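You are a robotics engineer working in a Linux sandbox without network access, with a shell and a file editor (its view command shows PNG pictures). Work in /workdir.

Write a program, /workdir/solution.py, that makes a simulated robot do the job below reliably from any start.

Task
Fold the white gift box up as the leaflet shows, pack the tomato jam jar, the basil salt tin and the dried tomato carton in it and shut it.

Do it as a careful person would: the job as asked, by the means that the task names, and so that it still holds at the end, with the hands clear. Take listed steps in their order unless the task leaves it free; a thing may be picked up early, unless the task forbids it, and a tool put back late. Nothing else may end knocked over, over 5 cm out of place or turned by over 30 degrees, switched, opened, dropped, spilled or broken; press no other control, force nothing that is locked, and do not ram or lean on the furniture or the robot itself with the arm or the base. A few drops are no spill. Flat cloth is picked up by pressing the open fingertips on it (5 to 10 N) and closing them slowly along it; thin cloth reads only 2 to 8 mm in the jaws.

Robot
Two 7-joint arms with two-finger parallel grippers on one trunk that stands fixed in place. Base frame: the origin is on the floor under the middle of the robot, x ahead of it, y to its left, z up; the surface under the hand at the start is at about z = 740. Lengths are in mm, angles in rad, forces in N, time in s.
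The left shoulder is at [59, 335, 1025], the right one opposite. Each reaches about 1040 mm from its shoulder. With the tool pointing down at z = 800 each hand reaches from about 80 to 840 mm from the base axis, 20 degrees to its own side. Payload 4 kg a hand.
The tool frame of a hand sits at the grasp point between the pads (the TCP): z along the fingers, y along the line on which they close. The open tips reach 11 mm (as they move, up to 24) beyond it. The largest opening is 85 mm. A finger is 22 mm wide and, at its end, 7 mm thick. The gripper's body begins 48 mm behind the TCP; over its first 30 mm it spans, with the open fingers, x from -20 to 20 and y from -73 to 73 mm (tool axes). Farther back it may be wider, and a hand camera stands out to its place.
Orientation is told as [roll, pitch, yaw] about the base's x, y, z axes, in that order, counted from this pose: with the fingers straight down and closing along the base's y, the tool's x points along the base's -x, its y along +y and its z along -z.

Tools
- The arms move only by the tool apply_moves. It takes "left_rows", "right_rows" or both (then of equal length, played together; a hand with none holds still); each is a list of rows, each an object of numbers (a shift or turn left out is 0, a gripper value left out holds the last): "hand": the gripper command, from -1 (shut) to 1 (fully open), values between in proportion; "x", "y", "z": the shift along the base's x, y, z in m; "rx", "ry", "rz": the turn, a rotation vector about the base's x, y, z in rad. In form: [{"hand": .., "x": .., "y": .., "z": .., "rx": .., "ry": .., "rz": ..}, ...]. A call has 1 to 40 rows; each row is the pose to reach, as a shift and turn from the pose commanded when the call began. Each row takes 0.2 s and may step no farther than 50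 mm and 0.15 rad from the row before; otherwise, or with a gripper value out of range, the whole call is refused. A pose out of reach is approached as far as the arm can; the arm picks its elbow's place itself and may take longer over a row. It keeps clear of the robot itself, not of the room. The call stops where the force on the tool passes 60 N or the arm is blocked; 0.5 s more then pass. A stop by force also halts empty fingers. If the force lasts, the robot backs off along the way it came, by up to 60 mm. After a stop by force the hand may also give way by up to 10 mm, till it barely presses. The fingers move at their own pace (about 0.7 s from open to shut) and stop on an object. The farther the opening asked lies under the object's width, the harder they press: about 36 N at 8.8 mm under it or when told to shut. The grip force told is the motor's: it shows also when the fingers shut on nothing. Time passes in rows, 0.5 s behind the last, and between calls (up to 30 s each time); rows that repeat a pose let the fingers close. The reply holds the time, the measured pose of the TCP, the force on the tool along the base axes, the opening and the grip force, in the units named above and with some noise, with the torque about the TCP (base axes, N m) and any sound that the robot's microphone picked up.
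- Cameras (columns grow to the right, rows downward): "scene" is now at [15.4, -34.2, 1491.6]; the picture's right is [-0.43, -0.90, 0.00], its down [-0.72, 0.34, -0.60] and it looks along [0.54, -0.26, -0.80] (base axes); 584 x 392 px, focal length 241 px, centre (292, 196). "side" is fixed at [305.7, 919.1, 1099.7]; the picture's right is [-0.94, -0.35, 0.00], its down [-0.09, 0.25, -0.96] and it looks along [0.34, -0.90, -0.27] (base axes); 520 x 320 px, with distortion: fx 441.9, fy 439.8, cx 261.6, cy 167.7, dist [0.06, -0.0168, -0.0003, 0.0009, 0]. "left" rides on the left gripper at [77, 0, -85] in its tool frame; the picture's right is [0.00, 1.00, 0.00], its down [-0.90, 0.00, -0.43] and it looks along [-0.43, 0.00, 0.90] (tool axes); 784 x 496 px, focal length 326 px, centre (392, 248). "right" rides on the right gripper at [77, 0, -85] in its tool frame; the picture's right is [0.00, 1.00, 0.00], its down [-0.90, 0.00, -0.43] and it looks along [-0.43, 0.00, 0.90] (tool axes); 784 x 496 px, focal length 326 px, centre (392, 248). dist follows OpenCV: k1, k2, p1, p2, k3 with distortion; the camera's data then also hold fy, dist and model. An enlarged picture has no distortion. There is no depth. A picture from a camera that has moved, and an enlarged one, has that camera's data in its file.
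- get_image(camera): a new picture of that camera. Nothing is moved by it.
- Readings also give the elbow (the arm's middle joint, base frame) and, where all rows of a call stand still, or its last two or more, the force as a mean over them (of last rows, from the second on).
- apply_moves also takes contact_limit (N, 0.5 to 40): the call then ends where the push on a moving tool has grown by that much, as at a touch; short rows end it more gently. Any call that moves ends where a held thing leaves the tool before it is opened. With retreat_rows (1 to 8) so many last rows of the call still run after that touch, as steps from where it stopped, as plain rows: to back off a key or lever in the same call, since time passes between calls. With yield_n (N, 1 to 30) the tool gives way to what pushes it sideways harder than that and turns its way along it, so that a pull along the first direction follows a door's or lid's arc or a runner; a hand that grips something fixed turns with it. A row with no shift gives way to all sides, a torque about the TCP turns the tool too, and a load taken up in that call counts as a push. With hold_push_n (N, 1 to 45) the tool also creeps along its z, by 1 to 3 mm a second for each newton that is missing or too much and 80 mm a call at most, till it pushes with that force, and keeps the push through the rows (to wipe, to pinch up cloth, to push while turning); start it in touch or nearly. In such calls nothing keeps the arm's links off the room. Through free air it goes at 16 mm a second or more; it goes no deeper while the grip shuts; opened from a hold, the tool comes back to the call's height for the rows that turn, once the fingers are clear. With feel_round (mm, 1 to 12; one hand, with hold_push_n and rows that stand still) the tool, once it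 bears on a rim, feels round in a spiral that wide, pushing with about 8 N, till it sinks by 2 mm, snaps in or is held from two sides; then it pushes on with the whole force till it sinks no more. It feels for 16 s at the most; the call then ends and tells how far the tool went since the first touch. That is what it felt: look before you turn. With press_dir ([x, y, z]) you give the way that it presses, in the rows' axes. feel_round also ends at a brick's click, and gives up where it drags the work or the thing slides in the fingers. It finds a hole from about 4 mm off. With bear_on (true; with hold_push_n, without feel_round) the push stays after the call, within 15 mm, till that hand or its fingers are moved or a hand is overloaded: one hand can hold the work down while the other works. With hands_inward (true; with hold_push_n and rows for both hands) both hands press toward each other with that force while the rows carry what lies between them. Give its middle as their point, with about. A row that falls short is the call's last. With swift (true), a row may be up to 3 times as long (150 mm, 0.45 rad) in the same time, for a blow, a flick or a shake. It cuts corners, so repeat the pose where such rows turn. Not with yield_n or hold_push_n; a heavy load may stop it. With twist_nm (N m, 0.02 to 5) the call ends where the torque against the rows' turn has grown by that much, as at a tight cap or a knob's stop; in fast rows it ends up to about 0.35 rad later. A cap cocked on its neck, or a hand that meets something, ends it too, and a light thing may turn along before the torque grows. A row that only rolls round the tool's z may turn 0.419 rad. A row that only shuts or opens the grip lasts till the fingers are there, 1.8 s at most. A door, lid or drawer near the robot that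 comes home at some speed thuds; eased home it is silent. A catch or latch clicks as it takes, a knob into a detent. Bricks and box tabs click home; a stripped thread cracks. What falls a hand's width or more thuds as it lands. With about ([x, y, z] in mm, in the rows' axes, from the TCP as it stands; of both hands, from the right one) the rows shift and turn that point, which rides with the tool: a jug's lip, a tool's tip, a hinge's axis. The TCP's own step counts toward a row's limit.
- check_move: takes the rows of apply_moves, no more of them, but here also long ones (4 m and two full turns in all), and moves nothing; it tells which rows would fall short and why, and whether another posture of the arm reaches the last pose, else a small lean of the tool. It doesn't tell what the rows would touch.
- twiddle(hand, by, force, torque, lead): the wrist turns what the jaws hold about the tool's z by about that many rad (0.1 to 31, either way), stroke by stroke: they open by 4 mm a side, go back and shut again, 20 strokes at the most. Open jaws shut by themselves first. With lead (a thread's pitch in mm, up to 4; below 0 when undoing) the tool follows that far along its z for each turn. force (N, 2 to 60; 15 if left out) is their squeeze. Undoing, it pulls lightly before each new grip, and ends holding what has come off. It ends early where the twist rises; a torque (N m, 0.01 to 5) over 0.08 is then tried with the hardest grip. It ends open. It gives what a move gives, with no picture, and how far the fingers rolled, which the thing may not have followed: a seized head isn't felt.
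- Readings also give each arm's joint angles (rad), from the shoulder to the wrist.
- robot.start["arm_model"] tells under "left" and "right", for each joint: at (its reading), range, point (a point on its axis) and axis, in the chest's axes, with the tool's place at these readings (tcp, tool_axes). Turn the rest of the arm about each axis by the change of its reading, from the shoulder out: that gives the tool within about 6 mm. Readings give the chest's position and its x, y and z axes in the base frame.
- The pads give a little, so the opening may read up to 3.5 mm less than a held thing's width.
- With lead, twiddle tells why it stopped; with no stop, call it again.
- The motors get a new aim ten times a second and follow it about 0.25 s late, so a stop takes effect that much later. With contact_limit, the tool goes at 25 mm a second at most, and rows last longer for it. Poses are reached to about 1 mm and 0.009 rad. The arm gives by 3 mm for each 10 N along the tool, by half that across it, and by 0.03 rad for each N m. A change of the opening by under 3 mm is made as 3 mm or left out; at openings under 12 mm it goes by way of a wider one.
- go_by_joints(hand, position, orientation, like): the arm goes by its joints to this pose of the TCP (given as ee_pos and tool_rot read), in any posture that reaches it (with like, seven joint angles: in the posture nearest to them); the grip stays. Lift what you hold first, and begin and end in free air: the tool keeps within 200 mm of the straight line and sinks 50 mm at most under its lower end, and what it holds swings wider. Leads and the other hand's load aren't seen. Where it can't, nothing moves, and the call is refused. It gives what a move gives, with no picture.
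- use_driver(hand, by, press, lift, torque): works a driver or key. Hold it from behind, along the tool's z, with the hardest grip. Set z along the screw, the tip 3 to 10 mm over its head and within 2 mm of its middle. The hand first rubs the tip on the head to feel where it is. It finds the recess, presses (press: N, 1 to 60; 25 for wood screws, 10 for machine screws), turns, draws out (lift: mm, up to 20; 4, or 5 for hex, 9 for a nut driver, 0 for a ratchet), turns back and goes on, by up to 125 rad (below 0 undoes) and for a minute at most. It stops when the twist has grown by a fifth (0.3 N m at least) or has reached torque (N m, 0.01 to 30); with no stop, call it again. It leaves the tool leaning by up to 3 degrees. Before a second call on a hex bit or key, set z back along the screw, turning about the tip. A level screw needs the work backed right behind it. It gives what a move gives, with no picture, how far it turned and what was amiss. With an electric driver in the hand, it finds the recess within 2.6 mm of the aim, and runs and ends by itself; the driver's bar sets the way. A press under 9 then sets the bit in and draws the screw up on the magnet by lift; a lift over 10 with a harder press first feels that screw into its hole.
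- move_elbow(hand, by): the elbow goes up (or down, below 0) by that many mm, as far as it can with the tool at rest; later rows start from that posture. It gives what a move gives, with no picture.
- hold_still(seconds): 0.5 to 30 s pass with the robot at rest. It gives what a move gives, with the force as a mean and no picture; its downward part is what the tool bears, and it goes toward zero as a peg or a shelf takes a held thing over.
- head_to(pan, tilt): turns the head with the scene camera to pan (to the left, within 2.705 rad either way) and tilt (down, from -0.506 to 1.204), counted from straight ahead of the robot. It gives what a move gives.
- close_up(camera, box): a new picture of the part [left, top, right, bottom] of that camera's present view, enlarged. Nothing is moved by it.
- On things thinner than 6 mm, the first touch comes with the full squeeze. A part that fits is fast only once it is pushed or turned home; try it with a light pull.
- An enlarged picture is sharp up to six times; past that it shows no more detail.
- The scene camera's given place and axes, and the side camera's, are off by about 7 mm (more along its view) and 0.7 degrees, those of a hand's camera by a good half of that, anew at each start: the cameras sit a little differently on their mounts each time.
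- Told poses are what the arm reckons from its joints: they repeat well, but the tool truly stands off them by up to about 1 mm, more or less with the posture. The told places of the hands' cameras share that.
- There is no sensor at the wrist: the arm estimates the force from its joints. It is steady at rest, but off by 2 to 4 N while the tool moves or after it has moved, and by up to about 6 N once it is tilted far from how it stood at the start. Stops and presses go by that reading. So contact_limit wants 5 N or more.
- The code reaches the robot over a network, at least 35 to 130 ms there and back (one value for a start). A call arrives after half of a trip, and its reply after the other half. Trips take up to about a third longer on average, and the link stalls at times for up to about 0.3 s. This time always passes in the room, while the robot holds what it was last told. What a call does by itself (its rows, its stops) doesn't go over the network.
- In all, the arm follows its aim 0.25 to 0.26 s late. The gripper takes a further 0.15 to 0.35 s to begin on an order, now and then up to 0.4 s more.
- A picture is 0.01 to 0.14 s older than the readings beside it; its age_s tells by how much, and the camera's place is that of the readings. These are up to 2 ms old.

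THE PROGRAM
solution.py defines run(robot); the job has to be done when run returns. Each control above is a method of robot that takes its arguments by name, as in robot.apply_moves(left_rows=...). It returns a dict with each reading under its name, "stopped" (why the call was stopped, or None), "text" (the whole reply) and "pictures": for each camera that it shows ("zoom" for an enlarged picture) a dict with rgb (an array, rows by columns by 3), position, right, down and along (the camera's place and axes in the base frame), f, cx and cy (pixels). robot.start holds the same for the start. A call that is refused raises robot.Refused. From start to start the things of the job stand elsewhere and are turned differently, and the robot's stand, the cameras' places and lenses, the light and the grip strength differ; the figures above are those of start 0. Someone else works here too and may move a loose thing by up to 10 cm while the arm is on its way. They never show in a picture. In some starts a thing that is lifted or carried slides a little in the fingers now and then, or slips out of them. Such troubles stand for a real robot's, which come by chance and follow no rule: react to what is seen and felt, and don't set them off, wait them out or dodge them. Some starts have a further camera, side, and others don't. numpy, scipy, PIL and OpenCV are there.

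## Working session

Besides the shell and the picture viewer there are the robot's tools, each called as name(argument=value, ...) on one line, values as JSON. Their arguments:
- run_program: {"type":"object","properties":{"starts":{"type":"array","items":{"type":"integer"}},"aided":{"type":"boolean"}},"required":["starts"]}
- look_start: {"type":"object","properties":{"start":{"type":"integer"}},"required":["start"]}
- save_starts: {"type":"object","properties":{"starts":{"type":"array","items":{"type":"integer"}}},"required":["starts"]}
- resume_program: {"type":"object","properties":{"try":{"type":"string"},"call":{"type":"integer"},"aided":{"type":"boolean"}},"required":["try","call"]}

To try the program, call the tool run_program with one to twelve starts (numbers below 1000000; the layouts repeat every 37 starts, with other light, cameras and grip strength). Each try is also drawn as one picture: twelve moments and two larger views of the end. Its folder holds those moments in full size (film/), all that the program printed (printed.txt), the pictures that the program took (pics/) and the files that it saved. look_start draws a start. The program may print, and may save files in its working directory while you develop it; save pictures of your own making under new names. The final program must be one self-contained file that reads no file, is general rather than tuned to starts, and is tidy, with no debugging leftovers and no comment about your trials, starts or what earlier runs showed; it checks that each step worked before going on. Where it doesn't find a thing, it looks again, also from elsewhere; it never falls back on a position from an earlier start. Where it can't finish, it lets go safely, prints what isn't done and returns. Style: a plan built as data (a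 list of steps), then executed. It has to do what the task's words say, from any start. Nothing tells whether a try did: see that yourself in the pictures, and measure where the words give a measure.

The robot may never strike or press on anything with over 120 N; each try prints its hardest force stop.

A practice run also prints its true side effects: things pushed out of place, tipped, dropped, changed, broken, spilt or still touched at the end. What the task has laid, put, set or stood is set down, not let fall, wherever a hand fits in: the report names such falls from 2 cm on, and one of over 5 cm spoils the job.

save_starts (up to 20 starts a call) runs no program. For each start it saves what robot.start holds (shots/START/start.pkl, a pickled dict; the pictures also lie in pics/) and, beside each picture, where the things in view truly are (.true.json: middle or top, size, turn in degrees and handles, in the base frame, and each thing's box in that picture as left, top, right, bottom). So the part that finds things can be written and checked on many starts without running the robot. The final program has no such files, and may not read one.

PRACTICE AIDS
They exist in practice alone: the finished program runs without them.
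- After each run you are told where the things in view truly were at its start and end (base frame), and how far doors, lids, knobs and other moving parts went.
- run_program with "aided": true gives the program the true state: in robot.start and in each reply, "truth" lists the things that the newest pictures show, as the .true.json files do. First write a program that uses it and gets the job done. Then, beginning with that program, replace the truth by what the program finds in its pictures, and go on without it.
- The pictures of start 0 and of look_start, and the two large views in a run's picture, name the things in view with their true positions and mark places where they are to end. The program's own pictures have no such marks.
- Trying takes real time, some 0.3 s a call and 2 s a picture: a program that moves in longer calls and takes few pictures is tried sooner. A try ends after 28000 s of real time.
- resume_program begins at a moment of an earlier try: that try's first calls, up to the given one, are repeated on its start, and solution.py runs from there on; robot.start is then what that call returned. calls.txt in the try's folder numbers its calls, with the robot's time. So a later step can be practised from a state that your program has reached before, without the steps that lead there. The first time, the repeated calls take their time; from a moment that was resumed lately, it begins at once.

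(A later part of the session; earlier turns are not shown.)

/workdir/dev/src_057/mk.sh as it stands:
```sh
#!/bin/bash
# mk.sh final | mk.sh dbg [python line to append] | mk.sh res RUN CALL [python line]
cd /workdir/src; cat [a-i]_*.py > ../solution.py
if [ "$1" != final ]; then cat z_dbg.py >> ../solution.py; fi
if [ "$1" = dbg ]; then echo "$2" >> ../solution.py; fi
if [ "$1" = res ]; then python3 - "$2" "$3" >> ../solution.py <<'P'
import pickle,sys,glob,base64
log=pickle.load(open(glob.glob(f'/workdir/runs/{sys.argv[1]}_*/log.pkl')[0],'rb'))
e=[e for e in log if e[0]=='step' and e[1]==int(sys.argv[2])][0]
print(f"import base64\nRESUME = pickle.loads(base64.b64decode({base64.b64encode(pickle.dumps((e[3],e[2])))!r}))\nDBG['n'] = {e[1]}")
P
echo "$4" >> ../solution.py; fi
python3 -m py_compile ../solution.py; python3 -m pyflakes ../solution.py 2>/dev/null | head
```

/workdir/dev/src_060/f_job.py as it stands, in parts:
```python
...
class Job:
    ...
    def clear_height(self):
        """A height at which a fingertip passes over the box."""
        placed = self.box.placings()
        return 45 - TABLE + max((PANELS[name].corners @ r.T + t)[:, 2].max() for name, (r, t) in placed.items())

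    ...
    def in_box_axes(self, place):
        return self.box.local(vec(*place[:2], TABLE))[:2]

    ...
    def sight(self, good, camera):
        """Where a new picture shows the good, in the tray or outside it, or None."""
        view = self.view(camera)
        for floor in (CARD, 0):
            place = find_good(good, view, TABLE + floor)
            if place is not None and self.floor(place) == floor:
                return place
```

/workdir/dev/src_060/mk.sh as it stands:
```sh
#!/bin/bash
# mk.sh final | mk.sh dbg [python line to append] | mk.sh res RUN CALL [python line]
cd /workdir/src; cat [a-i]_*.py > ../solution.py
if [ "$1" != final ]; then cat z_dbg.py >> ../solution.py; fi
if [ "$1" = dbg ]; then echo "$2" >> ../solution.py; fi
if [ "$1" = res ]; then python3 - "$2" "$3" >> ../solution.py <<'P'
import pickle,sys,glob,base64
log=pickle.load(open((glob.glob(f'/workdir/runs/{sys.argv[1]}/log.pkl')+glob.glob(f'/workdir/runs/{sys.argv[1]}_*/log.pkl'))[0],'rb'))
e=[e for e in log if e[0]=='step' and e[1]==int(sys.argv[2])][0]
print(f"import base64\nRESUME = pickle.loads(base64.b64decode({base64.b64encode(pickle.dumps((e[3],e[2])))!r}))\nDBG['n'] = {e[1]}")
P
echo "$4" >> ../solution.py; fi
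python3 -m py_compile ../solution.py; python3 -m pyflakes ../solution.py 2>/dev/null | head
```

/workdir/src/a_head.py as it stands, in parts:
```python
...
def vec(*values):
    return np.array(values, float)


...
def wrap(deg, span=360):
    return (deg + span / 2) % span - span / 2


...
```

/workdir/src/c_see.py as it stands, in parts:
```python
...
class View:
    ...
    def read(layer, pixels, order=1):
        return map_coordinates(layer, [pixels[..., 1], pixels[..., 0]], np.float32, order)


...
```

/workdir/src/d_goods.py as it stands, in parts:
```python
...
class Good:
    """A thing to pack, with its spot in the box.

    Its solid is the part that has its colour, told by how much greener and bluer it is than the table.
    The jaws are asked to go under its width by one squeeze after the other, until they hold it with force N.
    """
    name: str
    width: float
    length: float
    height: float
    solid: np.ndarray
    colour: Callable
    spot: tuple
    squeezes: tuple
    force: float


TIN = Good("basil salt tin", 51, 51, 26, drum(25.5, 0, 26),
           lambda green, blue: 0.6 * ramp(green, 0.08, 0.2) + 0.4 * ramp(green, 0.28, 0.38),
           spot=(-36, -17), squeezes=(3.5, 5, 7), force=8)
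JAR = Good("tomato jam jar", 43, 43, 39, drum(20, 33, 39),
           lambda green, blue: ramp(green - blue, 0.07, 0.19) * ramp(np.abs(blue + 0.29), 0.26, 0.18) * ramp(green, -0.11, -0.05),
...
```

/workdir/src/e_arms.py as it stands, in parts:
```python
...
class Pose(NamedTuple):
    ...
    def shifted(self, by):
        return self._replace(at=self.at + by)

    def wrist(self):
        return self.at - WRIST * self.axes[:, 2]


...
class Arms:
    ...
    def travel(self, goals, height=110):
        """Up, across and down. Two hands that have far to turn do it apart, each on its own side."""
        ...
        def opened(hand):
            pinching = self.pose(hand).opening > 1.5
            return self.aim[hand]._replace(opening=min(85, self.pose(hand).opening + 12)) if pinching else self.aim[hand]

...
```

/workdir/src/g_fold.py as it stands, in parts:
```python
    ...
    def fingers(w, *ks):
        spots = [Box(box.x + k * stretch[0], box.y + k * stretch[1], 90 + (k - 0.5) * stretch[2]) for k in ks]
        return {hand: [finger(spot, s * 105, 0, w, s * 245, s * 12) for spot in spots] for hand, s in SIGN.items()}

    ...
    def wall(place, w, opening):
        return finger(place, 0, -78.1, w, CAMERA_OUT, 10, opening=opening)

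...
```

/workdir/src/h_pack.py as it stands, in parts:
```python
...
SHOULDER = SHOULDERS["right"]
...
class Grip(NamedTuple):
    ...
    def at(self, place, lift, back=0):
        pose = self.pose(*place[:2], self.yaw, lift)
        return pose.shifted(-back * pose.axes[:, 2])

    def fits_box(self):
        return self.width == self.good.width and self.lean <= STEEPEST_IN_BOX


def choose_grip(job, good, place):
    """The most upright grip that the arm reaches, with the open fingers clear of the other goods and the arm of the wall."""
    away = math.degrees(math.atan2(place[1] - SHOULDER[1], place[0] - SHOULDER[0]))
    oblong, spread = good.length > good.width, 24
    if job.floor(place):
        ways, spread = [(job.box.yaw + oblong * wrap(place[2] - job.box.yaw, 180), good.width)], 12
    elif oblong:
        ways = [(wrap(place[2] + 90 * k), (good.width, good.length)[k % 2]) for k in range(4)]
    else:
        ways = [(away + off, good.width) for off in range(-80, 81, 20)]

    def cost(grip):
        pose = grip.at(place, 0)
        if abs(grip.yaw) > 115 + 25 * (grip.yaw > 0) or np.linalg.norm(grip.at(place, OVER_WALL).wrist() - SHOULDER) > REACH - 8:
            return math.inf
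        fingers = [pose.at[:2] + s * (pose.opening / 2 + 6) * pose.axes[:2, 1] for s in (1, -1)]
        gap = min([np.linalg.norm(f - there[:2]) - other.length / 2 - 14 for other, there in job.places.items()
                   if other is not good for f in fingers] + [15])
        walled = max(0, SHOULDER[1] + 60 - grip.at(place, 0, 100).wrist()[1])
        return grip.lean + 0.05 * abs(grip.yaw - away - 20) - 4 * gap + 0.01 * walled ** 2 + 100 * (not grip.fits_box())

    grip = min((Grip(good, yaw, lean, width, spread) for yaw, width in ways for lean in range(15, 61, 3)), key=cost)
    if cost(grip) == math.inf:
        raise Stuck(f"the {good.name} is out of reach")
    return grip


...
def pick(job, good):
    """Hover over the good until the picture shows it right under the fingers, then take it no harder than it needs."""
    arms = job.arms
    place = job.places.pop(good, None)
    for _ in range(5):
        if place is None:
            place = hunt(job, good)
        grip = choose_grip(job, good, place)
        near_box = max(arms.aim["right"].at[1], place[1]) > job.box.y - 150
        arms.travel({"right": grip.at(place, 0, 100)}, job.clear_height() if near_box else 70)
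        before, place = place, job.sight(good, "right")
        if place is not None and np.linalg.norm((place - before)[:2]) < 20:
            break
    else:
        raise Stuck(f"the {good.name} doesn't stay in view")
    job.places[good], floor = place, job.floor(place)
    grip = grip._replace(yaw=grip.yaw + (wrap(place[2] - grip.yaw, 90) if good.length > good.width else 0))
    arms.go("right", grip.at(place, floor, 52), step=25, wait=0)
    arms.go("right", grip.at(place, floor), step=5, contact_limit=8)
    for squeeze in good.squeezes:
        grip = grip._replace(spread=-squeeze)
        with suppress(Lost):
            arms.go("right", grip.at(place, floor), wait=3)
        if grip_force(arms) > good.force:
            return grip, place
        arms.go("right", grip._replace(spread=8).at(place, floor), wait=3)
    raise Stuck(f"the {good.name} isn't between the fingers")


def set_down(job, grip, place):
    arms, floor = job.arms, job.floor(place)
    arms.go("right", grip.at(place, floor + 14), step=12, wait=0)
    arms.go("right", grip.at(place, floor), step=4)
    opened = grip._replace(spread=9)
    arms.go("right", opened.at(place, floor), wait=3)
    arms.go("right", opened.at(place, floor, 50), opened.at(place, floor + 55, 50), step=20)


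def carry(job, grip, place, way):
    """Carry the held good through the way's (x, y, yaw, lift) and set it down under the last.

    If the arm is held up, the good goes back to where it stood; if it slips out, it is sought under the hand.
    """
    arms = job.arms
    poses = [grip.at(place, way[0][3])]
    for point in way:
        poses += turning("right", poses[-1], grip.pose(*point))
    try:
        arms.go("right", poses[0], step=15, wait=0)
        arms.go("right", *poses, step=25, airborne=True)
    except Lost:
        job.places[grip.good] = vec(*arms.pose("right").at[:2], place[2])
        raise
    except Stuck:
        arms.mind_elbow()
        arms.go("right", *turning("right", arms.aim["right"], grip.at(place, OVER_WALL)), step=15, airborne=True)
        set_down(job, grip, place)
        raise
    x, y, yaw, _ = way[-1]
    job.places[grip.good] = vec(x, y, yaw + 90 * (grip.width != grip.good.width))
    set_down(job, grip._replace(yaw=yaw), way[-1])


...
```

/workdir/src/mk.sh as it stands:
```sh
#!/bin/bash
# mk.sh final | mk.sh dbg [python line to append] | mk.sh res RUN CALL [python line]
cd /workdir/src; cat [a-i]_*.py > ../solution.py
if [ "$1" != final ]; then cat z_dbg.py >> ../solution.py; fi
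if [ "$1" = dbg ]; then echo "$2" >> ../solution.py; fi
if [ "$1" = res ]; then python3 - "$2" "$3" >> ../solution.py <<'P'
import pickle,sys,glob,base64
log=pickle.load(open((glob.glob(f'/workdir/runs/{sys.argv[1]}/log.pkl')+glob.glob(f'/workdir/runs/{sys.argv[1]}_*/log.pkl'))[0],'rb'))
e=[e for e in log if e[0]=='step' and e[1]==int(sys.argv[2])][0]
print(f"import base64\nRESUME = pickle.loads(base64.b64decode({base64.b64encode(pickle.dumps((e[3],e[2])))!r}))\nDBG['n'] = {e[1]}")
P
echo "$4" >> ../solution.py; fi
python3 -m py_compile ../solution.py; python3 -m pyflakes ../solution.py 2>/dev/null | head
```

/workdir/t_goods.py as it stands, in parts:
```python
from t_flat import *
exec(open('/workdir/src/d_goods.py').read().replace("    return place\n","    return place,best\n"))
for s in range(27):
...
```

View /workdir/v.png

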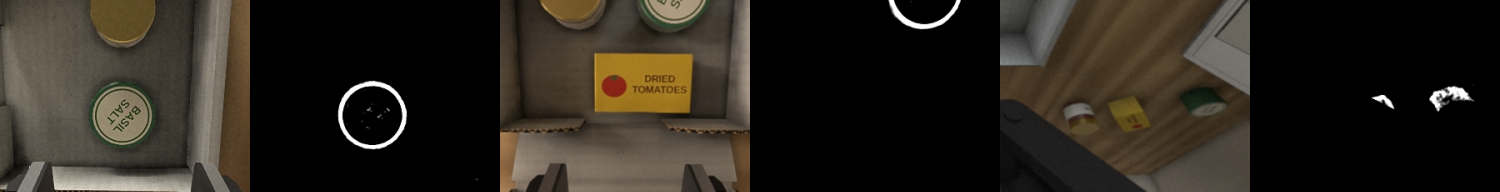

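```bash
cd /workdir/src; cat > /workdir/ed.py <<'P'
def sub(f,a,b):
    f='/workdir/src/'+f
    s=open(f).read(); assert s.count(a)==1,(f,a,s.count(a)); open(f,'w').write(s.replace(a,b))
P
PYTHONPATH=/workdir python3 - <<'P'
from ed import sub
sub('h_pack.py','''    def fits_box(self):''','''    def hovering(self, place):
        """The hand drawn back from the good, so that its camera sees all of it past the fingers."""
        pose = self.at(place, 8, 95)
        return pose.shifted(-20 * pose.axes[:, 0])

    def fits_box(self):''')
sub('h_pack.py','''        gap = min([np.linalg.norm(f - there[:2]) - other.length / 2 - 14 for other, there in job.places.items()
                   if other is not good for f in fingers] + [15])
        walled = max(0, SHOULDER[1] + 60 - grip.at(place, 0, 100).wrist()[1])
''','''        gaps = [np.linalg.norm(f - there[:2]) - other.length / 2 for other, there in job.places.items()
                if other is not good for f in fingers]
        gap = min(29, *gaps, *(abs(np.abs(job.in_box_axes(f)).max() - 85) for f in fingers))
        walled = max(0, SHOULDER[1] + 60 - grip.hovering(place).wrist()[1])
''')
sub('h_pack.py','''    """The most upright grip that the arm reaches, with the open fingers clear of the other goods and the arm of the wall."""''',
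'''    """The most upright grip in reach, with the open fingers clear of the goods and the tray, and the arm of the wall."""''')
sub('h_pack.py','''        arms.travel({"right": grip.at(place, 0, 100)}, job.clear_height() if near_box else 70)
        before, place = place, job.sight(good, "right")
        if place is not None and np.linalg.norm((place - before)[:2]) < 20:
            break
''','''        arms.travel({"right": grip.hovering(place)}, job.clear_height() if near_box else 70)
        before, place = place, job.sight(good, "right")
        if place is not None and np.linalg.norm((place - before)[:2]) < 20 and abs(wrap(place[2] - before[2], 180)) < 25:
            break
''')
sub('h_pack.py','''opened.at(place, floor, 50), opened.at(place, floor + 55, 50), step=20)''','''opened.at(place, floor, 50), opened.hovering(place), step=20)''')
sub('h_pack.py','''    job.places[grip.good] = vec(x, y, yaw + 90 * (grip.width != grip.good.width))''',
'''    job.places[grip.good] = vec(x, y, yaw + 90 * (grip.width != grip.good.width) if grip.good.oblong else 0)''')
sub('d_goods.py','''    force: float

''','''    force: float

    @property
    def oblong(self):
        return self.length > self.width

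''')
sub('d_goods.py','if good.length > good.width else','if good.oblong else')
sub('h_pack.py','''    oblong, spread = good.length > good.width, 24
''','''    spread = 24
''')
sub('h_pack.py','job.box.yaw + oblong *','job.box.yaw + good.oblong *')
sub('h_pack.py','    elif oblong:','    elif good.oblong:')
sub('h_pack.py','grip.yaw + (wrap(place[2] - grip.yaw, 90) if good.length > good.width else 0))','grip.yaw + good.oblong * wrap(place[2] - grip.yaw, 90))')
P
./mk.sh dbg "OVERRIDE=False"; python3 -c "
import random; random.seed(5)
print([l+37*random.randrange(4,9000) for l in (11,22,25,13,0,19,1,21,16,3,10,4)])"
```

```text
[155004, 217508, 321481, 17736, 282384, 151127, 31562, 95222, 68762, 225518, 284503, 149595]
```

run_program(starts=[155004,217508,321481,17736,282384,151127,31562,95222,68762,225518,284503,149595], aided=true)

```text
start 155004: the program ran to its end; ended at 758 s after 391 calls; force stops 0; side effects: none; picture: runs/065_start155004/film.png
truly, at the start (base frame, mm): white gift box middle [623.0, 115.0, 741.0], turned 74.0 degrees; tomato jam jar middle [666.0, -299.0, 759.0], turned -117.0 degrees; white gift box inside top [622.0, 116.0, 743.0], turned 74.0 degrees; basil salt tin middle [623.0, -148.0, 753.0], turned -24.0 degrees; dried tomato carton middle [761.0, -235.0, 753.0], turned 29.0 degrees; white gift box back wall middle [522.0, 144.0, 741.0], turned to -0.0 degrees (shut 90.0, open 0.0); white gift box left back ear middle [492.0, 38.0, 741.0], turned to 0.0 degrees (shut 90.0, open 0.0); white gift box lid middle [425.0, 172.0, 741.0], turned to 0.0 degrees (shut 90.0, open 0.0); white gift box left side middle [593.0, 9.0, 741.0], turned to 0.0 degrees (shut 90.0, open 0.0); white gift box right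 back ear middle [553.0, 250.0, 741.0], turned to 0.0 degrees (shut 90.0, open 0.0); white gift box left lid wing middle [394.0, 77.0, 741.0], turned to 0.0 degrees (shut 90.0, open 0.0); white gift box right side middle [654.0, 221.0, 741.0], turned to 0.0 degrees (shut 90.0, open 0.0); white gift box right lid wing middle [450.0, 270.0, 741.0], turned to 0.0 degrees (shut 90.0, open 0.0); white gift box front wall middle [725.0, 86.0, 741.0], turned to -0.0 degrees (shut 90.0, open 0.0); white gift box lid flap middle [333.0, 199.0, 741.0], turned to 0.0 degrees (shut 90.0, open 0.0); white gift box left front ear middle [696.0, -21.0, 741.0], turned to -0.0 degrees (shut 90.0, open 0.0)
truly, at the end (base frame, mm): white gift box middle [551.0, 170.0, 741.0], turned 90.0 degrees; tomato jam jar middle [569.0, 208.0, 762.0], turned -11.0 degrees; white gift box inside top [549.0, 170.0, 743.0], turned 90.0 degrees; basil salt tin middle [569.0, 138.0, 756.0], turned 28.0 degrees; dried tomato carton middle [506.0, 172.0, 756.0], turned 90.0 degrees; white gift box left lid wing middle [547.0, 88.0, 770.0], turned to 92.9 degrees (shut 90.0, open 0.0); white gift box right lid wing middle [548.0, 251.0, 770.0], turned to 92.5 degrees (shut 90.0, open 0.0); white gift box left side middle [551.0, 83.0, 766.0], turned to 89.3 degrees (shut 90.0, open 0.0); white gift box right side middle [551.0, 256.0, 766.0], turned to 89.3 degrees (shut 90.0, open 0.0); white gift box lid middle [545.0, 170.0, 788.0], turned to 93.0 degrees (shut 90.0, open 0.0); white gift box right back ear middle [473.0, 230.0, 766.0], turned to 90.4 degrees (shut 90.0, open 0.0); white gift box left back ear middle [472.0, 110.0, 766.0], turned to 89.4 degrees (shut 90.0, open 0.0); white gift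 box left front ear middle [629.0, 112.0, 766.0], turned to 89.6 degrees (shut 90.0, open 0.0); white gift box wall top middle [630.0, 169.0, 790.0], turned to 82.2 degrees (shut 90.0, open 0.0); white gift box right front ear middle [630.0, 227.0, 766.0], turned to 89.6 degrees (shut 90.0, open 0.0); white gift box lid flap middle [622.0, 169.0, 767.0], turned to 86.9 degrees (shut 90.0, open 0.0)
truly, parts that move: white gift box back wall turns from 90 (shut) to 0 (open) degrees: -0 at the start, -1.3 to 90.5 on the way, 88.1 at the end; white gift box left back ear turns from 90 (shut) to 0 (open) degrees: 0 at the start, -73.9 to 172 on the way, 89.4 at the end; white gift box lid turns from 90 (shut) to 0 (open) degrees: 0 at the start, -0.9 to 93 on the way, 93 at the end; white gift box left side turns from 90 (shut) to 0 (open) degrees: 0 at the start, 0 to 160.3 on the way, 89.3 at the end; white gift box right back ear turns from 90 (shut) to 0 (open) degrees: 0 at the start, -75.9 to 172 on the way, 90.4 at the end; white gift box left lid wing turns from 90 (shut) to 0 (open) degrees: 0 at the start, 0 to 172 on the way, 92.9 at the end; white gift box right side turns from 90 (shut) to 0 (open) degrees: 0 at the start, 0 to 160.7 on the way, 89.3 at the end; white gift box right lid wing turns from 90 (shut) to 0 (open) degrees: 0 at the start, 0 to 172 on the way, 92.5 at the end
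pack the dried tomato carton: the dried tomato carton isn't between the fingers
The box is folded, packed and shut.

start 217508: the program ran to its end; ended at 777 s after 407 calls; force stops 0; side effects: none; picture: runs/065_start217508/film.png
truly, at the start (base frame, mm): white gift box middle [514.0, 148.0, 741.0], turned 70.0 degrees; tomato jam jar middle [493.0, -69.0, 759.0], turned 128.0 degrees; white gift box inside top [513.0, 149.0, 743.0], turned 70.0 degrees; basil salt tin middle [588.0, -240.0, 753.0], turned -107.0 degrees; dried tomato carton middle [739.0, -123.0, 753.0], turned -153.0 degrees; white gift box right side middle [551.0, 252.0, 741.0], turned to 0.0 degrees (shut 90.0, open 0.0); white gift box back wall middle [415.0, 184.0, 741.0], turned to -0.0 degrees (shut 90.0, open 0.0); white gift box right back ear middle [452.0, 288.0, 741.0], turned to 0.0 degrees (shut 90.0, open 0.0); white gift box front wall middle [614.0, 113.0, 741.0], turned to -0.0 degrees (shut 90.0, open 0.0); white gift box right front ear middle [653.0, 216.0, 741.0], turned to -0.0 degrees (shut 90.0, open 0.0); white gift box left side middle [477.0, 44.0, 741.0], turned to 0.0 degrees (shut 90.0, open 0.0); white gift box wall top middle [640.0, 103.0, 741.0], turned to -0.0 degrees (shut 90.0, open 0.0); white gift box left back ear middle [378.0, 80.0, 741.0], turned to 0.0 degrees (shut 90.0, open 0.0); white gift box inner wall middle [665.0, 94.0, 741.0], turned to 0.0 degrees (shut 90.0, open 0.0); white gift box lid middle [320.0, 218.0, 741.0], turned to 0.0 degrees (shut 90.0, open 0.0); white gift box right lid wing middle [351.0, 313.0, 741.0], turned to 0.0 degrees (shut 90.0, open 0.0)
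truly, at the end (base frame, mm): white gift box middle [550.0, 168.0, 741.0], turned 90.0 degrees; tomato jam jar middle [566.0, 204.0, 762.0], turned 168.0 degrees; white gift box inside top [549.0, 168.0, 743.0], turned 90.0 degrees; basil salt tin middle [566.0, 132.0, 756.0], turned -6.0 degrees; dried tomato carton middle [503.0, 168.0, 756.0], turned -90.0 degrees; white gift box right lid wing middle [546.0, 249.0, 770.0], turned to 92.6 degrees (shut 90.0, open 0.0); white gift box left lid wing middle [546.0, 87.0, 770.0], turned to 92.4 degrees (shut 90.0, open 0.0); white gift box right side middle [550.0, 255.0, 766.0], turned to 89.3 degrees (shut 90.0, open 0.0); white gift box left side middle [550.0, 81.0, 766.0], turned to 89.3 degrees (shut 90.0, open 0.0); white gift box lid middle [544.0, 168.0, 788.0], turned to 93.0 degrees (shut 90.0, open 0.0); white gift box right back ear middle [472.0, 228.0, 766.0], turned to 89.7 degrees (shut 90.0, open 0.0); white gift box left back ear middle [472.0, 108.0, 766.0], turned to 90.1 degrees (shut 90.0, open 0.0); white gift box right front ear middle [629.0, 225.0, 766.0], turned to 89.6 degrees (shut 90.0, open 0.0); white gift box left front ear middle [629.0, 110.0, 766.0], turned to 89.6 degrees (shut 90.0, open 0.0); white gift box wall top middle [629.0, 168.0, 790.0], turned to 82.3 degrees (shut 90.0, open 0.0); white gift box lid flap middle [621.0, 168.0, 768.0], turned to 86.8 degrees (shut 90.0, open 0.0)
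truly, parts that move: white gift box right side turns from 90 (shut) to 0 (open) degrees: 0 at the start, 0 to 160.8 on the way, 89.3 at the end; white gift box back wall turns from 90 (shut) to 0 (open) degrees: -0 at the start, -0.1 to 90.5 on the way, 87.9 at the end; white gift box right back ear turns from 90 (shut) to 0 (open) degrees: 0 at the start, -76.7 to 171.8 on the way, 89.7 at the end; white gift box front wall turns from 90 (shut) to 0 (open) degrees: -0 at the start, -0.1 to 90.6 on the way, 89.4 at the end; white gift box right front ear turns from 90 (shut) to 0 (open) degrees: -0 at the start, -76.8 to 167.2 on the way, 89.6 at the end; white gift box left side turns from 90 (shut) to 0 (open) degrees: 0 at the start, 0 to 160.4 on the way, 89.3 at the end; white gift box wall top turns from 90 (shut) to 0 (open) degrees: -0 at the start, -0 to 85 on the way, 82.3 at the end; white gift box left back ear turns from 90 (shut) to 0 (open) degrees: 0 at the start, -75.3 to 172 on the way, 90.1 at the end
pack the basil salt tin: the basil salt tin isn't between the fingers
The box is folded, packed and shut.

start 321481: the program ran to its end; ended at 786 s after 382 calls; force stops 0; side effects: none; picture: runs/065_start321481/film.png
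truly, at the start (base frame, mm): white gift box middle [531.0, -4.0, 741.0], turned 126.0 degrees; tomato jam jar middle [759.0, -112.0, 759.0], turned 126.0 degrees; white gift box inside top [530.0, -5.0, 743.0], turned 126.0 degrees; basil salt tin middle [942.0, -69.0, 753.0], turned -76.0 degrees; dried tomato carton middle [847.0, -115.0, 753.0], turned 128.0 degrees; white gift box left back ear middle [510.0, -155.0, 741.0], turned to 0.0 degrees (shut 90.0, open 0.0); white gift box left lid wing middle [419.0, -207.0, 741.0], turned to 0.0 degrees (shut 90.0, open 0.0); white gift box right side middle [467.0, 86.0, 741.0], turned to 0.0 degrees (shut 90.0, open 0.0); white gift box left side middle [596.0, -93.0, 741.0], turned to 0.0 degrees (shut 90.0, open 0.0); white gift box back wall middle [445.0, -65.0, 741.0], turned to -0.0 degrees (shut 90.0, open 0.0); white gift box lid middle [363.0, -124.0, 741.0], turned to 0.0 degrees (shut 90.0, open 0.0); white gift box right back ear middle [381.0, 25.0, 741.0], turned to 0.0 degrees (shut 90.0, open 0.0); white gift box right front ear middle [554.0, 149.0, 741.0], turned to -0.0 degrees (shut 90.0, open 0.0); white gift box lid flap middle [285.0, -180.0, 741.0], turned to 0.0 degrees (shut 90.0, open 0.0); white gift box front wall middle [617.0, 58.0, 741.0], turned to -0.0 degrees (shut 90.0, open 0.0); white gift box wall top middle [639.0, 74.0, 741.0], turned to -0.0 degrees (shut 90.0, open 0.0)
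truly, at the end (base frame, mm): white gift box middle [550.0, 169.0, 741.0], turned 89.0 degrees; tomato jam jar middle [566.0, 206.0, 762.0], turned 179.0 degrees; white gift box inside top [548.0, 169.0, 743.0], turned 89.0 degrees; basil salt tin middle [564.0, 134.0, 756.0], turned -38.0 degrees; dried tomato carton middle [502.0, 171.0, 756.0], turned -91.0 degrees; white gift box right lid wing middle [547.0, 250.0, 771.0], turned to 93.0 degrees (shut 90.0, open 0.0); white gift box left lid wing middle [545.0, 88.0, 771.0], turned to 92.7 degrees (shut 90.0, open 0.0); white gift box right side middle [550.0, 256.0, 766.0], turned to 89.2 degrees (shut 90.0, open 0.0); white gift box left side middle [549.0, 82.0, 766.0], turned to 89.2 degrees (shut 90.0, open 0.0); white gift box lid middle [543.0, 169.0, 789.0], turned to 92.2 degrees (shut 90.0, open 0.0); white gift box right back ear middle [472.0, 230.0, 766.0], turned to 89.6 degrees (shut 90.0, open 0.0); white gift box left back ear middle [470.0, 110.0, 766.0], turned to 89.5 degrees (shut 90.0, open 0.0); white gift box left front ear middle [627.0, 111.0, 766.0], turned to 89.6 degrees (shut 90.0, open 0.0); white gift box right front ear middle [629.0, 226.0, 766.0], turned to 89.6 degrees (shut 90.0, open 0.0); white gift box wall top middle [628.0, 168.0, 790.0], turned to 82.7 degrees (shut 90.0, open 0.0); white gift box lid flap middle [620.0, 168.0, 769.0], turned to 87.6 degrees (shut 90.0, open 0.0)
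truly, parts that move: white gift box left back ear turns from 90 (shut) to 0 (open) degrees: 0 at the start, -72.7 to 171.7 on the way, 89.5 at the end; white gift box left lid wing turns from 90 (shut) to 0 (open) degrees: 0 at the start, 0 to 172 on the way, 92.7 at the end; white gift box right side turns from 90 (shut) to 0 (open) degrees: 0 at the start, 0 to 161 on the way, 89.2 at the end; white gift box left side turns from 90 (shut) to 0 (open) degrees: 0 at the start, 0 to 160 on the way, 89.2 at the end; white gift box back wall turns from 90 (shut) to 0 (open) degrees: -0 at the start, -0.1 to 90.5 on the way, 88 at the end; white gift box lid turns from 90 (shut) to 0 (open) degrees: 0 at the start, -0.9 to 92.2 on the way, 92.2 at the end; white gift box right back ear turns from 90 (shut) to 0 (open) degrees: 0 at the start, -77.6 to 172 on the way, 89.6 at the end; white gift box right front ear turns from 90 (shut) to 0 (open) degrees: -0 at the start, -77.6 to 167.1 on the way, 89.6 at the end
The box is folded, packed and shut.

start 17736: the program ran to its end; ended at 714 s after 348 calls; force stops 0; side effects: none; picture: runs/065_start17736/film.png
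truly, at the start (base frame, mm): white gift box middle [600.0, 50.0, 741.0], turned 31.0 degrees; tomato jam jar middle [572.0, -159.0, 759.0], turned 79.0 degrees; white gift box inside top [599.0, 51.0, 743.0], turned 31.0 degrees; basil salt tin middle [730.0, -282.0, 753.0], turned 122.0 degrees; dried tomato carton middle [782.0, -169.0, 753.0], turned 60.0 degrees; white gift box left back ear middle [451.0, 83.0, 741.0], turned to 0.0 degrees (shut 90.0, open 0.0); white gift box left lid wing middle [406.0, 178.0, 741.0], turned to 0.0 degrees (shut 90.0, open 0.0); white gift box back wall middle [546.0, 140.0, 741.0], turned to -0.0 degrees (shut 90.0, open 0.0); white gift box left side middle [505.0, -7.0, 741.0], turned to 0.0 degrees (shut 90.0, open 0.0); white gift box lid middle [494.0, 227.0, 741.0], turned to 0.0 degrees (shut 90.0, open 0.0); white gift box lid flap middle [445.0, 309.0, 741.0], turned to 0.0 degrees (shut 90.0, open 0.0); white gift box left front ear middle [560.0, -99.0, 741.0], turned to -0.0 degrees (shut 90.0, open 0.0); white gift box right back ear middle [641.0, 197.0, 741.0], turned to 0.0 degrees (shut 90.0, open 0.0); white gift box right lid wing middle [579.0, 281.0, 741.0], turned to 0.0 degrees (shut 90.0, open 0.0); white gift box right side middle [695.0, 107.0, 741.0], turned to 0.0 degrees (shut 90.0, open 0.0); white gift box front wall middle [654.0, -41.0, 741.0], turned to -0.0 degrees (shut 90.0, open 0.0)
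truly, at the end (base frame, mm): white gift box middle [552.0, 168.0, 741.0], turned 90.0 degrees; tomato jam jar middle [568.0, 210.0, 762.0], turned 130.0 degrees; white gift box inside top [550.0, 168.0, 743.0], turned 90.0 degrees; basil salt tin middle [569.0, 137.0, 756.0], turned -131.0 degrees; dried tomato carton middle [506.0, 174.0, 756.0], turned 91.0 degrees; white gift box right lid wing middle [548.0, 249.0, 770.0], turned to 92.7 degrees (shut 90.0, open 0.0); white gift box left lid wing middle [548.0, 86.0, 770.0], turned to 92.4 degrees (shut 90.0, open 0.0); white gift box right side middle [552.0, 254.0, 766.0], turned to 89.2 degrees (shut 90.0, open 0.0); white gift box left side middle [552.0, 81.0, 766.0], turned to 89.2 degrees (shut 90.0, open 0.0); white gift box lid middle [545.0, 168.0, 789.0], turned to 92.8 degrees (shut 90.0, open 0.0); white gift box right back ear middle [473.0, 228.0, 766.0], turned to 89.4 degrees (shut 90.0, open 0.0); white gift box left back ear middle [473.0, 108.0, 766.0], turned to 89.7 degrees (shut 90.0, open 0.0); white gift box right front ear middle [630.0, 225.0, 766.0], turned to 89.6 degrees (shut 90.0, open 0.0); white gift box left front ear middle [630.0, 110.0, 766.0], turned to 89.6 degrees (shut 90.0, open 0.0); white gift box wall top middle [630.0, 168.0, 790.0], turned to 85.6 degrees (shut 90.0, open 0.0); white gift box lid flap middle [622.0, 168.0, 769.0], turned to 86.9 degrees (shut 90.0, open 0.0)
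truly, parts that move: white gift box left back ear turns from 90 (shut) to 0 (open) degrees: 0 at the start, -73.7 to 171 on the way, 89.7 at the end; white gift box left lid wing turns from 90 (shut) to 0 (open) degrees: 0 at the start, 0 to 172 on the way, 92.4 at the end; white gift box back wall turns from 90 (shut) to 0 (open) degrees: -0 at the start, -2.4 to 90.5 on the way, 87.6 at the end; white gift box left side turns from 90 (shut) to 0 (open) degrees: 0 at the start, 0 to 160.2 on the way, 89.2 at the end; white gift box lid turns from 90 (shut) to 0 (open) degrees: 0 at the start, -1.2 to 92.8 on the way, 92.8 at the end; white gift box lid flap turns from 90 (shut) to 0 (open) degrees: 0 at the start, 0 to 105.6 on the way, 86.9 at the end; white gift box left front ear turns from 90 (shut) to 0 (open) degrees: -0 at the start, -73.7 to 163.4 on the way, 89.6 at the end; white gift box right back ear turns from 90 (shut) to 0 (open) degrees: 0 at the start, -76.4 to 172 on the way, 89.4 at the end
The box is folded, packed and shut.

start 282384: the program ran to its end; ended at 692 s after 351 calls; force stops 0; side effects: none; picture: runs/065_start282384/film.png
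truly, at the start (base frame, mm): white gift box middle [616.0, 43.0, 741.0], turned -6.0 degrees; tomato jam jar middle [821.0, -77.0, 759.0], turned -108.0 degrees; white gift box inside top [616.0, 45.0, 743.0], turned -6.0 degrees; basil salt tin middle [482.0, -131.0, 753.0], turned 73.0 degrees; dried tomato carton middle [725.0, -250.0, 753.0], turned -149.0 degrees; white gift box left back ear middle [517.0, 159.0, 741.0], turned to 0.0 degrees (shut 90.0, open 0.0); white gift box inner wall middle [600.0, -116.0, 741.0], turned to 0.0 degrees (shut 90.0, open 0.0); white gift box left side middle [506.0, 54.0, 741.0], turned to 0.0 degrees (shut 90.0, open 0.0); white gift box left lid wing middle [537.0, 261.0, 741.0], turned to 0.0 degrees (shut 90.0, open 0.0); white gift box left front ear middle [495.0, -53.0, 741.0], turned to -0.0 degrees (shut 90.0, open 0.0); white gift box wall top middle [603.0, -89.0, 741.0], turned to -0.0 degrees (shut 90.0, open 0.0); white gift box back wall middle [627.0, 148.0, 741.0], turned to -0.0 degrees (shut 90.0, open 0.0); white gift box front wall middle [605.0, -62.0, 741.0], turned to -0.0 degrees (shut 90.0, open 0.0); white gift box lid middle [637.0, 248.0, 741.0], turned to 0.0 degrees (shut 90.0, open 0.0); white gift box right front ear middle [715.0, -75.0, 741.0], turned to -0.0 degrees (shut 90.0, open 0.0); white gift box lid flap middle [646.0, 344.0, 741.0], turned to 0.0 degrees (shut 90.0, open 0.0)
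truly, at the end (base frame, mm): white gift box middle [551.0, 169.0, 741.0], turned 90.0 degrees; tomato jam jar middle [567.0, 204.0, 762.0], turned -34.0 degrees; white gift box inside top [550.0, 169.0, 743.0], turned 90.0 degrees; basil salt tin middle [568.0, 131.0, 756.0], turned 119.0 degrees; dried tomato carton middle [504.0, 166.0, 756.0], turned -90.0 degrees; white gift box left lid wing middle [549.0, 88.0, 770.0], turned to 92.4 degrees (shut 90.0, open 0.0); white gift box right lid wing middle [547.0, 250.0, 770.0], turned to 92.4 degrees (shut 90.0, open 0.0); white gift box left side middle [552.0, 82.0, 766.0], turned to 89.2 degrees (shut 90.0, open 0.0); white gift box right side middle [550.0, 256.0, 766.0], turned to 89.2 degrees (shut 90.0, open 0.0); white gift box lid middle [545.0, 169.0, 789.0], turned to 92.0 degrees (shut 90.0, open 0.0); white gift box left back ear middle [474.0, 109.0, 766.0], turned to 90.3 degrees (shut 90.0, open 0.0); white gift box right back ear middle [473.0, 228.0, 766.0], turned to 90.1 degrees (shut 90.0, open 0.0); white gift box right front ear middle [629.0, 227.0, 766.0], turned to 89.6 degrees (shut 90.0, open 0.0); white gift box left front ear middle [630.0, 112.0, 766.0], turned to 89.6 degrees (shut 90.0, open 0.0); white gift box wall top middle [630.0, 170.0, 790.0], turned to 80.4 degrees (shut 90.0, open 0.0); white gift box lid flap middle [622.0, 170.0, 769.0], turned to 87.9 degrees (shut 90.0, open 0.0)
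truly, parts that move: white gift box left back ear turns from 90 (shut) to 0 (open) degrees: 0 at the start, -65.1 to 172 on the way, 90.3 at the end; white gift box inner wall turns from 90 (shut) to 0 (open) degrees: 0 at the start, 0 to 116.6 on the way, 98.6 at the end; white gift box left side turns from 90 (shut) to 0 (open) degrees: 0 at the start, 0 to 158 on the way, 89.2 at the end; white gift box left lid wing turns from 90 (shut) to 0 (open) degrees: 0 at the start, 0 to 172 on the way, 92.4 at the end; white gift box left front ear turns from 90 (shut) to 0 (open) degrees: -0 at the start, -65.1 to 167.5 on the way, 89.6 at the end; white gift box wall top turns from 90 (shut) to 0 (open) degrees: -0 at the start, -0 to 83.7 on the way, 80.4 at the end; white gift box back wall turns from 90 (shut) to 0 (open) degrees: -0 at the start, -1.6 to 90.5 on the way, 88.4 at the end; white gift box front wall turns from 90 (shut) to 0 (open) degrees: -0 at the start, -0 to 90.5 on the way, 89.5 at the end
The box is folded, packed and shut.

start 151127: the program ran to its end; ended at 675 s after 331 calls; force stops 0; side effects: none; picture: runs/065_start151127/film.png
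truly, at the start (base frame, mm): white gift box middle [543.0, 70.0, 741.0], turned 82.0 degrees; tomato jam jar middle [776.0, -75.0, 759.0], turned 177.0 degrees; white gift box inside top [542.0, 70.0, 743.0], turned 82.0 degrees; basil salt tin middle [490.0, -127.0, 753.0], turned -69.0 degrees; dried tomato carton middle [597.0, -149.0, 753.0], turned 21.0 degrees; white gift box back wall middle [439.0, 84.0, 741.0], turned to -0.0 degrees (shut 90.0, open 0.0); white gift box right back ear middle [454.0, 194.0, 741.0], turned to 0.0 degrees (shut 90.0, open 0.0); white gift box right lid wing middle [350.0, 198.0, 741.0], turned to 0.0 degrees (shut 90.0, open 0.0); white gift box lid middle [339.0, 98.0, 741.0], turned to 0.0 degrees (shut 90.0, open 0.0); white gift box right side middle [559.0, 179.0, 741.0], turned to 0.0 degrees (shut 90.0, open 0.0); white gift box left back ear middle [424.0, -25.0, 741.0], turned to 0.0 degrees (shut 90.0, open 0.0); white gift box left lid wing middle [322.0, -1.0, 741.0], turned to 0.0 degrees (shut 90.0, open 0.0); white gift box lid flap middle [244.0, 111.0, 741.0], turned to 0.0 degrees (shut 90.0, open 0.0); white gift box left side middle [528.0, -40.0, 741.0], turned to 0.0 degrees (shut 90.0, open 0.0); white gift box front wall middle [648.0, 55.0, 741.0], turned to -0.0 degrees (shut 90.0, open 0.0); white gift box right front ear middle [665.0, 165.0, 741.0], turned to -0.0 degrees (shut 90.0, open 0.0)
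truly, at the end (base frame, mm): white gift box middle [549.0, 172.0, 741.0], turned 89.0 degrees; tomato jam jar middle [566.0, 208.0, 762.0], turned -135.0 degrees; white gift box inside top [547.0, 172.0, 743.0], turned 89.0 degrees; basil salt tin middle [564.0, 136.0, 756.0], turned -26.0 degrees; dried tomato carton middle [503.0, 173.0, 756.0], turned 88.0 degrees; white gift box left lid wing middle [544.0, 91.0, 770.0], turned to 92.7 degrees (shut 90.0, open 0.0); white gift box right lid wing middle [546.0, 253.0, 770.0], turned to 92.3 degrees (shut 90.0, open 0.0); white gift box left side middle [548.0, 85.0, 766.0], turned to 89.3 degrees (shut 90.0, open 0.0); white gift box right side middle [550.0, 259.0, 766.0], turned to 89.3 degrees (shut 90.0, open 0.0); white gift box lid middle [542.0, 172.0, 788.0], turned to 93.0 degrees (shut 90.0, open 0.0); white gift box right back ear middle [471.0, 233.0, 766.0], turned to 89.4 degrees (shut 90.0, open 0.0); white gift box left back ear middle [470.0, 113.0, 766.0], turned to 90.0 degrees (shut 90.0, open 0.0); white gift box left front ear middle [627.0, 113.0, 766.0], turned to 89.6 degrees (shut 90.0, open 0.0); white gift box wall top middle [628.0, 171.0, 790.0], turned to 81.8 degrees (shut 90.0, open 0.0); white gift box right front ear middle [628.0, 228.0, 766.0], turned to 89.6 degrees (shut 90.0, open 0.0); white gift box lid flap middle [619.0, 171.0, 767.0], turned to 86.9 degrees (shut 90.0, open 0.0)
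truly, parts that move: white gift box back wall turns from 90 (shut) to 0 (open) degrees: -0 at the start, -0.1 to 90.5 on the way, 88.1 at the end; white gift box right back ear turns from 90 (shut) to 0 (open) degrees: 0 at the start, -76.2 to 172 on the way, 89.4 at the end; white gift box right lid wing turns from 90 (shut) to 0 (open) degrees: 0 at the start, 0 to 172 on the way, 92.3 at the end; white gift box lid turns from 90 (shut) to 0 (open) degrees: 0 at the start, -0.9 to 93 on the way, 93 at the end; white gift box right side turns from 90 (shut) to 0 (open) degrees: 0 at the start, 0 to 160.8 on the way, 89.3 at the end; white gift box left back ear turns from 90 (shut) to 0 (open) degrees: 0 at the start, -74.2 to 172 on the way, 90 at the end; white gift box left lid wing turns from 90 (shut) to 0 (open) degrees: 0 at the start, 0 to 172 on the way, 92.7 at the end; white gift box lid flap turns from 90 (shut) to 0 (open) degrees: 0 at the start, 0 to 109 on the way, 86.9 at the end
The box is folded, packed and shut.

start 31562: the program ran to its end; ended at 768 s after 388 calls; force stops 0; side effects: none; picture: runs/065_start31562/film.png
truly, at the start (base frame, mm): white gift box middle [601.0, 156.0, 741.0], turned 54.0 degrees; tomato jam jar middle [643.0, -249.0, 759.0], turned -57.0 degrees; white gift box inside top [599.0, 157.0, 743.0], turned 54.0 degrees; basil salt tin middle [623.0, -103.0, 753.0], turned -84.0 degrees; dried tomato carton middle [753.0, -199.0, 753.0], turned -139.0 degrees; white gift box back wall middle [516.0, 219.0, 741.0], turned to -0.0 degrees (shut 90.0, open 0.0); white gift box lid middle [435.0, 278.0, 741.0], turned to 0.0 degrees (shut 90.0, open 0.0); white gift box left back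 ear middle [451.0, 129.0, 741.0], turned to 0.0 degrees (shut 90.0, open 0.0); white gift box right back ear middle [582.0, 307.0, 741.0], turned to 0.0 degrees (shut 90.0, open 0.0); white gift box left lid wing middle [373.0, 199.0, 741.0], turned to 0.0 degrees (shut 90.0, open 0.0); white gift box right lid wing middle [492.0, 361.0, 741.0], turned to 0.0 degrees (shut 90.0, open 0.0); white gift box left side middle [535.0, 67.0, 741.0], turned to 0.0 degrees (shut 90.0, open 0.0); white gift box right side middle [667.0, 245.0, 741.0], turned to 0.0 degrees (shut 90.0, open 0.0); white gift box lid flap middle [358.0, 335.0, 741.0], turned to 0.0 degrees (shut 90.0, open 0.0); white gift box front wall middle [686.0, 93.0, 741.0], turned to -0.0 degrees (shut 90.0, open 0.0); white gift box left front ear middle [622.0, 3.0, 741.0], turned to -0.0 degrees (shut 90.0, open 0.0)
truly, at the end (base frame, mm): white gift box middle [551.0, 169.0, 741.0], turned 90.0 degrees; tomato jam jar middle [566.0, 207.0, 762.0], turned 25.0 degrees; white gift box inside top [549.0, 169.0, 743.0], turned 90.0 degrees; basil salt tin middle [567.0, 134.0, 756.0], turned -33.0 degrees; dried tomato carton middle [503.0, 170.0, 756.0], turned -90.0 degrees; white gift box right lid wing middle [546.0, 250.0, 770.0], turned to 92.3 degrees (shut 90.0, open 0.0); white gift box left lid wing middle [547.0, 88.0, 770.0], turned to 92.5 degrees (shut 90.0, open 0.0); white gift box right side middle [550.0, 256.0, 766.0], turned to 89.3 degrees (shut 90.0, open 0.0); white gift box left side middle [551.0, 82.0, 766.0], turned to 89.3 degrees (shut 90.0, open 0.0); white gift box lid middle [544.0, 169.0, 789.0], turned to 92.8 degrees (shut 90.0, open 0.0); white gift box left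 back ear middle [473.0, 109.0, 766.0], turned to 90.1 degrees (shut 90.0, open 0.0); white gift box right back ear middle [472.0, 228.0, 766.0], turned to 90.1 degrees (shut 90.0, open 0.0); white gift box right front ear middle [629.0, 227.0, 766.0], turned to 89.6 degrees (shut 90.0, open 0.0); white gift box left front ear middle [629.0, 111.0, 766.0], turned to 89.6 degrees (shut 90.0, open 0.0); white gift box wall top middle [629.0, 169.0, 790.0], turned to 82.4 degrees (shut 90.0, open 0.0); white gift box lid flap middle [621.0, 169.0, 768.0], turned to 86.9 degrees (shut 90.0, open 0.0)
truly, parts that move: white gift box back wall turns from 90 (shut) to 0 (open) degrees: -0 at the start, -1.2 to 90.5 on the way, 87.8 at the end; white gift box lid turns from 90 (shut) to 0 (open) degrees: 0 at the start, -0.8 to 92.8 on the way, 92.8 at the end; white gift box left back ear turns from 90 (shut) to 0 (open) degrees: 0 at the start, -72.6 to 172 on the way, 90.1 at the end; white gift box right back ear turns from 90 (shut) to 0 (open) degrees: 0 at the start, -76.2 to 172 on the way, 90.1 at the end; white gift box left lid wing turns from 90 (shut) to 0 (open) degrees: 0 at the start, 0 to 172 on the way, 92.5 at the end; white gift box right lid wing turns from 90 (shut) to 0 (open) degrees: 0 at the start, 0 to 172 on the way, 92.3 at the end; white gift box left side turns from 90 (shut) to 0 (open) degrees: 0 at the start, 0 to 160 on the way, 89.3 at the end; white gift box right side turns from 90 (shut) to 0 (open) degrees: 0 at the start, 0 to 160.8 on the way, 89.3 at the end
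  ! 285 carry:1214 stopped in row 4 (right hand): the held thing left the tool; the commanded pose is now the measured one
pack the basil salt tin: stopped in row 4 (right hand): the held thing left the tool; the commanded pose is now the measured one
The box is folded, packed and shut.

start 95222: the program ran to its end; ended at 752 s after 356 calls; force stops 0; side effects: none; picture: runs/065_start95222/film.png
truly, at the start (base frame, mm): white gift box middle [580.0, 83.0, 741.0], turned 98.0 degrees; tomato jam jar middle [849.0, -31.0, 759.0], turned 105.0 degrees; white gift box inside top [578.0, 82.0, 743.0], turned 98.0 degrees; basil salt tin middle [788.0, -170.0, 753.0], turned -85.0 degrees; dried tomato carton middle [616.0, -236.0, 753.0], turned 145.0 degrees; white gift box right back ear middle [460.0, 177.0, 741.0], turned to 0.0 degrees (shut 90.0, open 0.0); white gift box right side middle [564.0, 192.0, 741.0], turned to 0.0 degrees (shut 90.0, open 0.0); white gift box back wall middle [476.0, 67.0, 741.0], turned to -0.0 degrees (shut 90.0, open 0.0); white gift box right lid wing middle [358.0, 152.0, 741.0], turned to 0.0 degrees (shut 90.0, open 0.0); white gift box left back ear middle [492.0, -42.0, 741.0], turned to 0.0 degrees (shut 90.0, open 0.0); white gift box right front ear middle [670.0, 208.0, 741.0], turned to -0.0 degrees (shut 90.0, open 0.0); white gift box left lid wing middle [388.0, -47.0, 741.0], turned to 0.0 degrees (shut 90.0, open 0.0); white gift box left side middle [596.0, -27.0, 741.0], turned to 0.0 degrees (shut 90.0, open 0.0); white gift box lid middle [376.0, 53.0, 741.0], turned to -0.0 degrees (shut 90.0, open 0.0); white gift box front wall middle [685.0, 98.0, 741.0], turned to -0.0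 degrees (shut 90.0, open 0.0); white gift box wall top middle [712.0, 102.0, 741.0], turned to -0.0 degrees (shut 90.0, open 0.0)
truly, at the end (base frame, mm): white gift box middle [551.0, 171.0, 741.0], turned 90.0 degrees; tomato jam jar middle [567.0, 207.0, 762.0], turned 154.0 degrees; white gift box inside top [549.0, 171.0, 743.0], turned 90.0 degrees; basil salt tin middle [566.0, 136.0, 756.0], turned -28.0 degrees; dried tomato carton middle [503.0, 171.0, 756.0], turned -90.0 degrees; white gift box left lid wing middle [547.0, 90.0, 770.0], turned to 92.8 degrees (shut 90.0, open 0.0); white gift box right lid wing middle [546.0, 252.0, 770.0], turned to 92.8 degrees (shut 90.0, open 0.0); white gift box left side middle [551.0, 84.0, 766.0], turned to 89.3 degrees (shut 90.0, open 0.0); white gift box right side middle [551.0, 258.0, 766.0], turned to 89.3 degrees (shut 90.0, open 0.0); white gift box lid middle [544.0, 171.0, 788.0], turned to 93.3 degrees (shut 90.0, open 0.0); white gift box left back ear middle [473.0, 111.0, 766.0], turned to 90.1 degrees (shut 90.0, open 0.0); white gift box right back ear middle [472.0, 231.0, 766.0], turned to 90.2 degrees (shut 90.0, open 0.0); white gift box right front ear middle [629.0, 229.0, 766.0], turned to 89.6 degrees (shut 90.0, open 0.0); white gift box left front ear middle [629.0, 114.0, 766.0], turned to 89.6 degrees (shut 90.0, open 0.0); white gift box wall top middle [629.0, 171.0, 790.0], turned to 83.8 degrees (shut 90.0, open 0.0); white gift box lid flap middle [621.0, 171.0, 767.0], turned to 86.5 degrees (shut 90.0, open 0.0)
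truly, parts that move: white gift box right back ear turns from 90 (shut) to 0 (open) degrees: 0 at the start, -75.5 to 171.8 on the way, 90.2 at the end; white gift box right side turns from 90 (shut) to 0 (open) degrees: 0 at the start, 0 to 160.7 on the way, 89.3 at the end; white gift box back wall turns from 90 (shut) to 0 (open) degrees: -0 at the start, -2.3 to 90.5 on the way, 87.7 at the end; white gift box right lid wing turns from 90 (shut) to 0 (open) degrees: 0 at the start, 0 to 172 on the way, 92.8 at the end; white gift box left back ear turns from 90 (shut) to 0 (open) degrees: 0 at the start, -72.8 to 172 on the way, 90.1 at the end; white gift box right front ear turns from 90 (shut) to 0 (open) degrees: -0 at the start, -75.6 to 165.9 on the way, 89.6 at the end; white gift box left lid wing turns from 90 (shut) to 0 (open) degrees: 0 at the start, 0 to 172 on the way, 92.8 at the end; white gift box left side turns from 90 (shut) to 0 (open) degrees: 0 at the start, 0 to 160 on the way, 89.3 at the end
The box is folded, packed and shut.

start 68762: the program ran to its end; ended at 780 s after 393 calls; force stops 0; side effects: none; picture: runs/065_start68762/film.png
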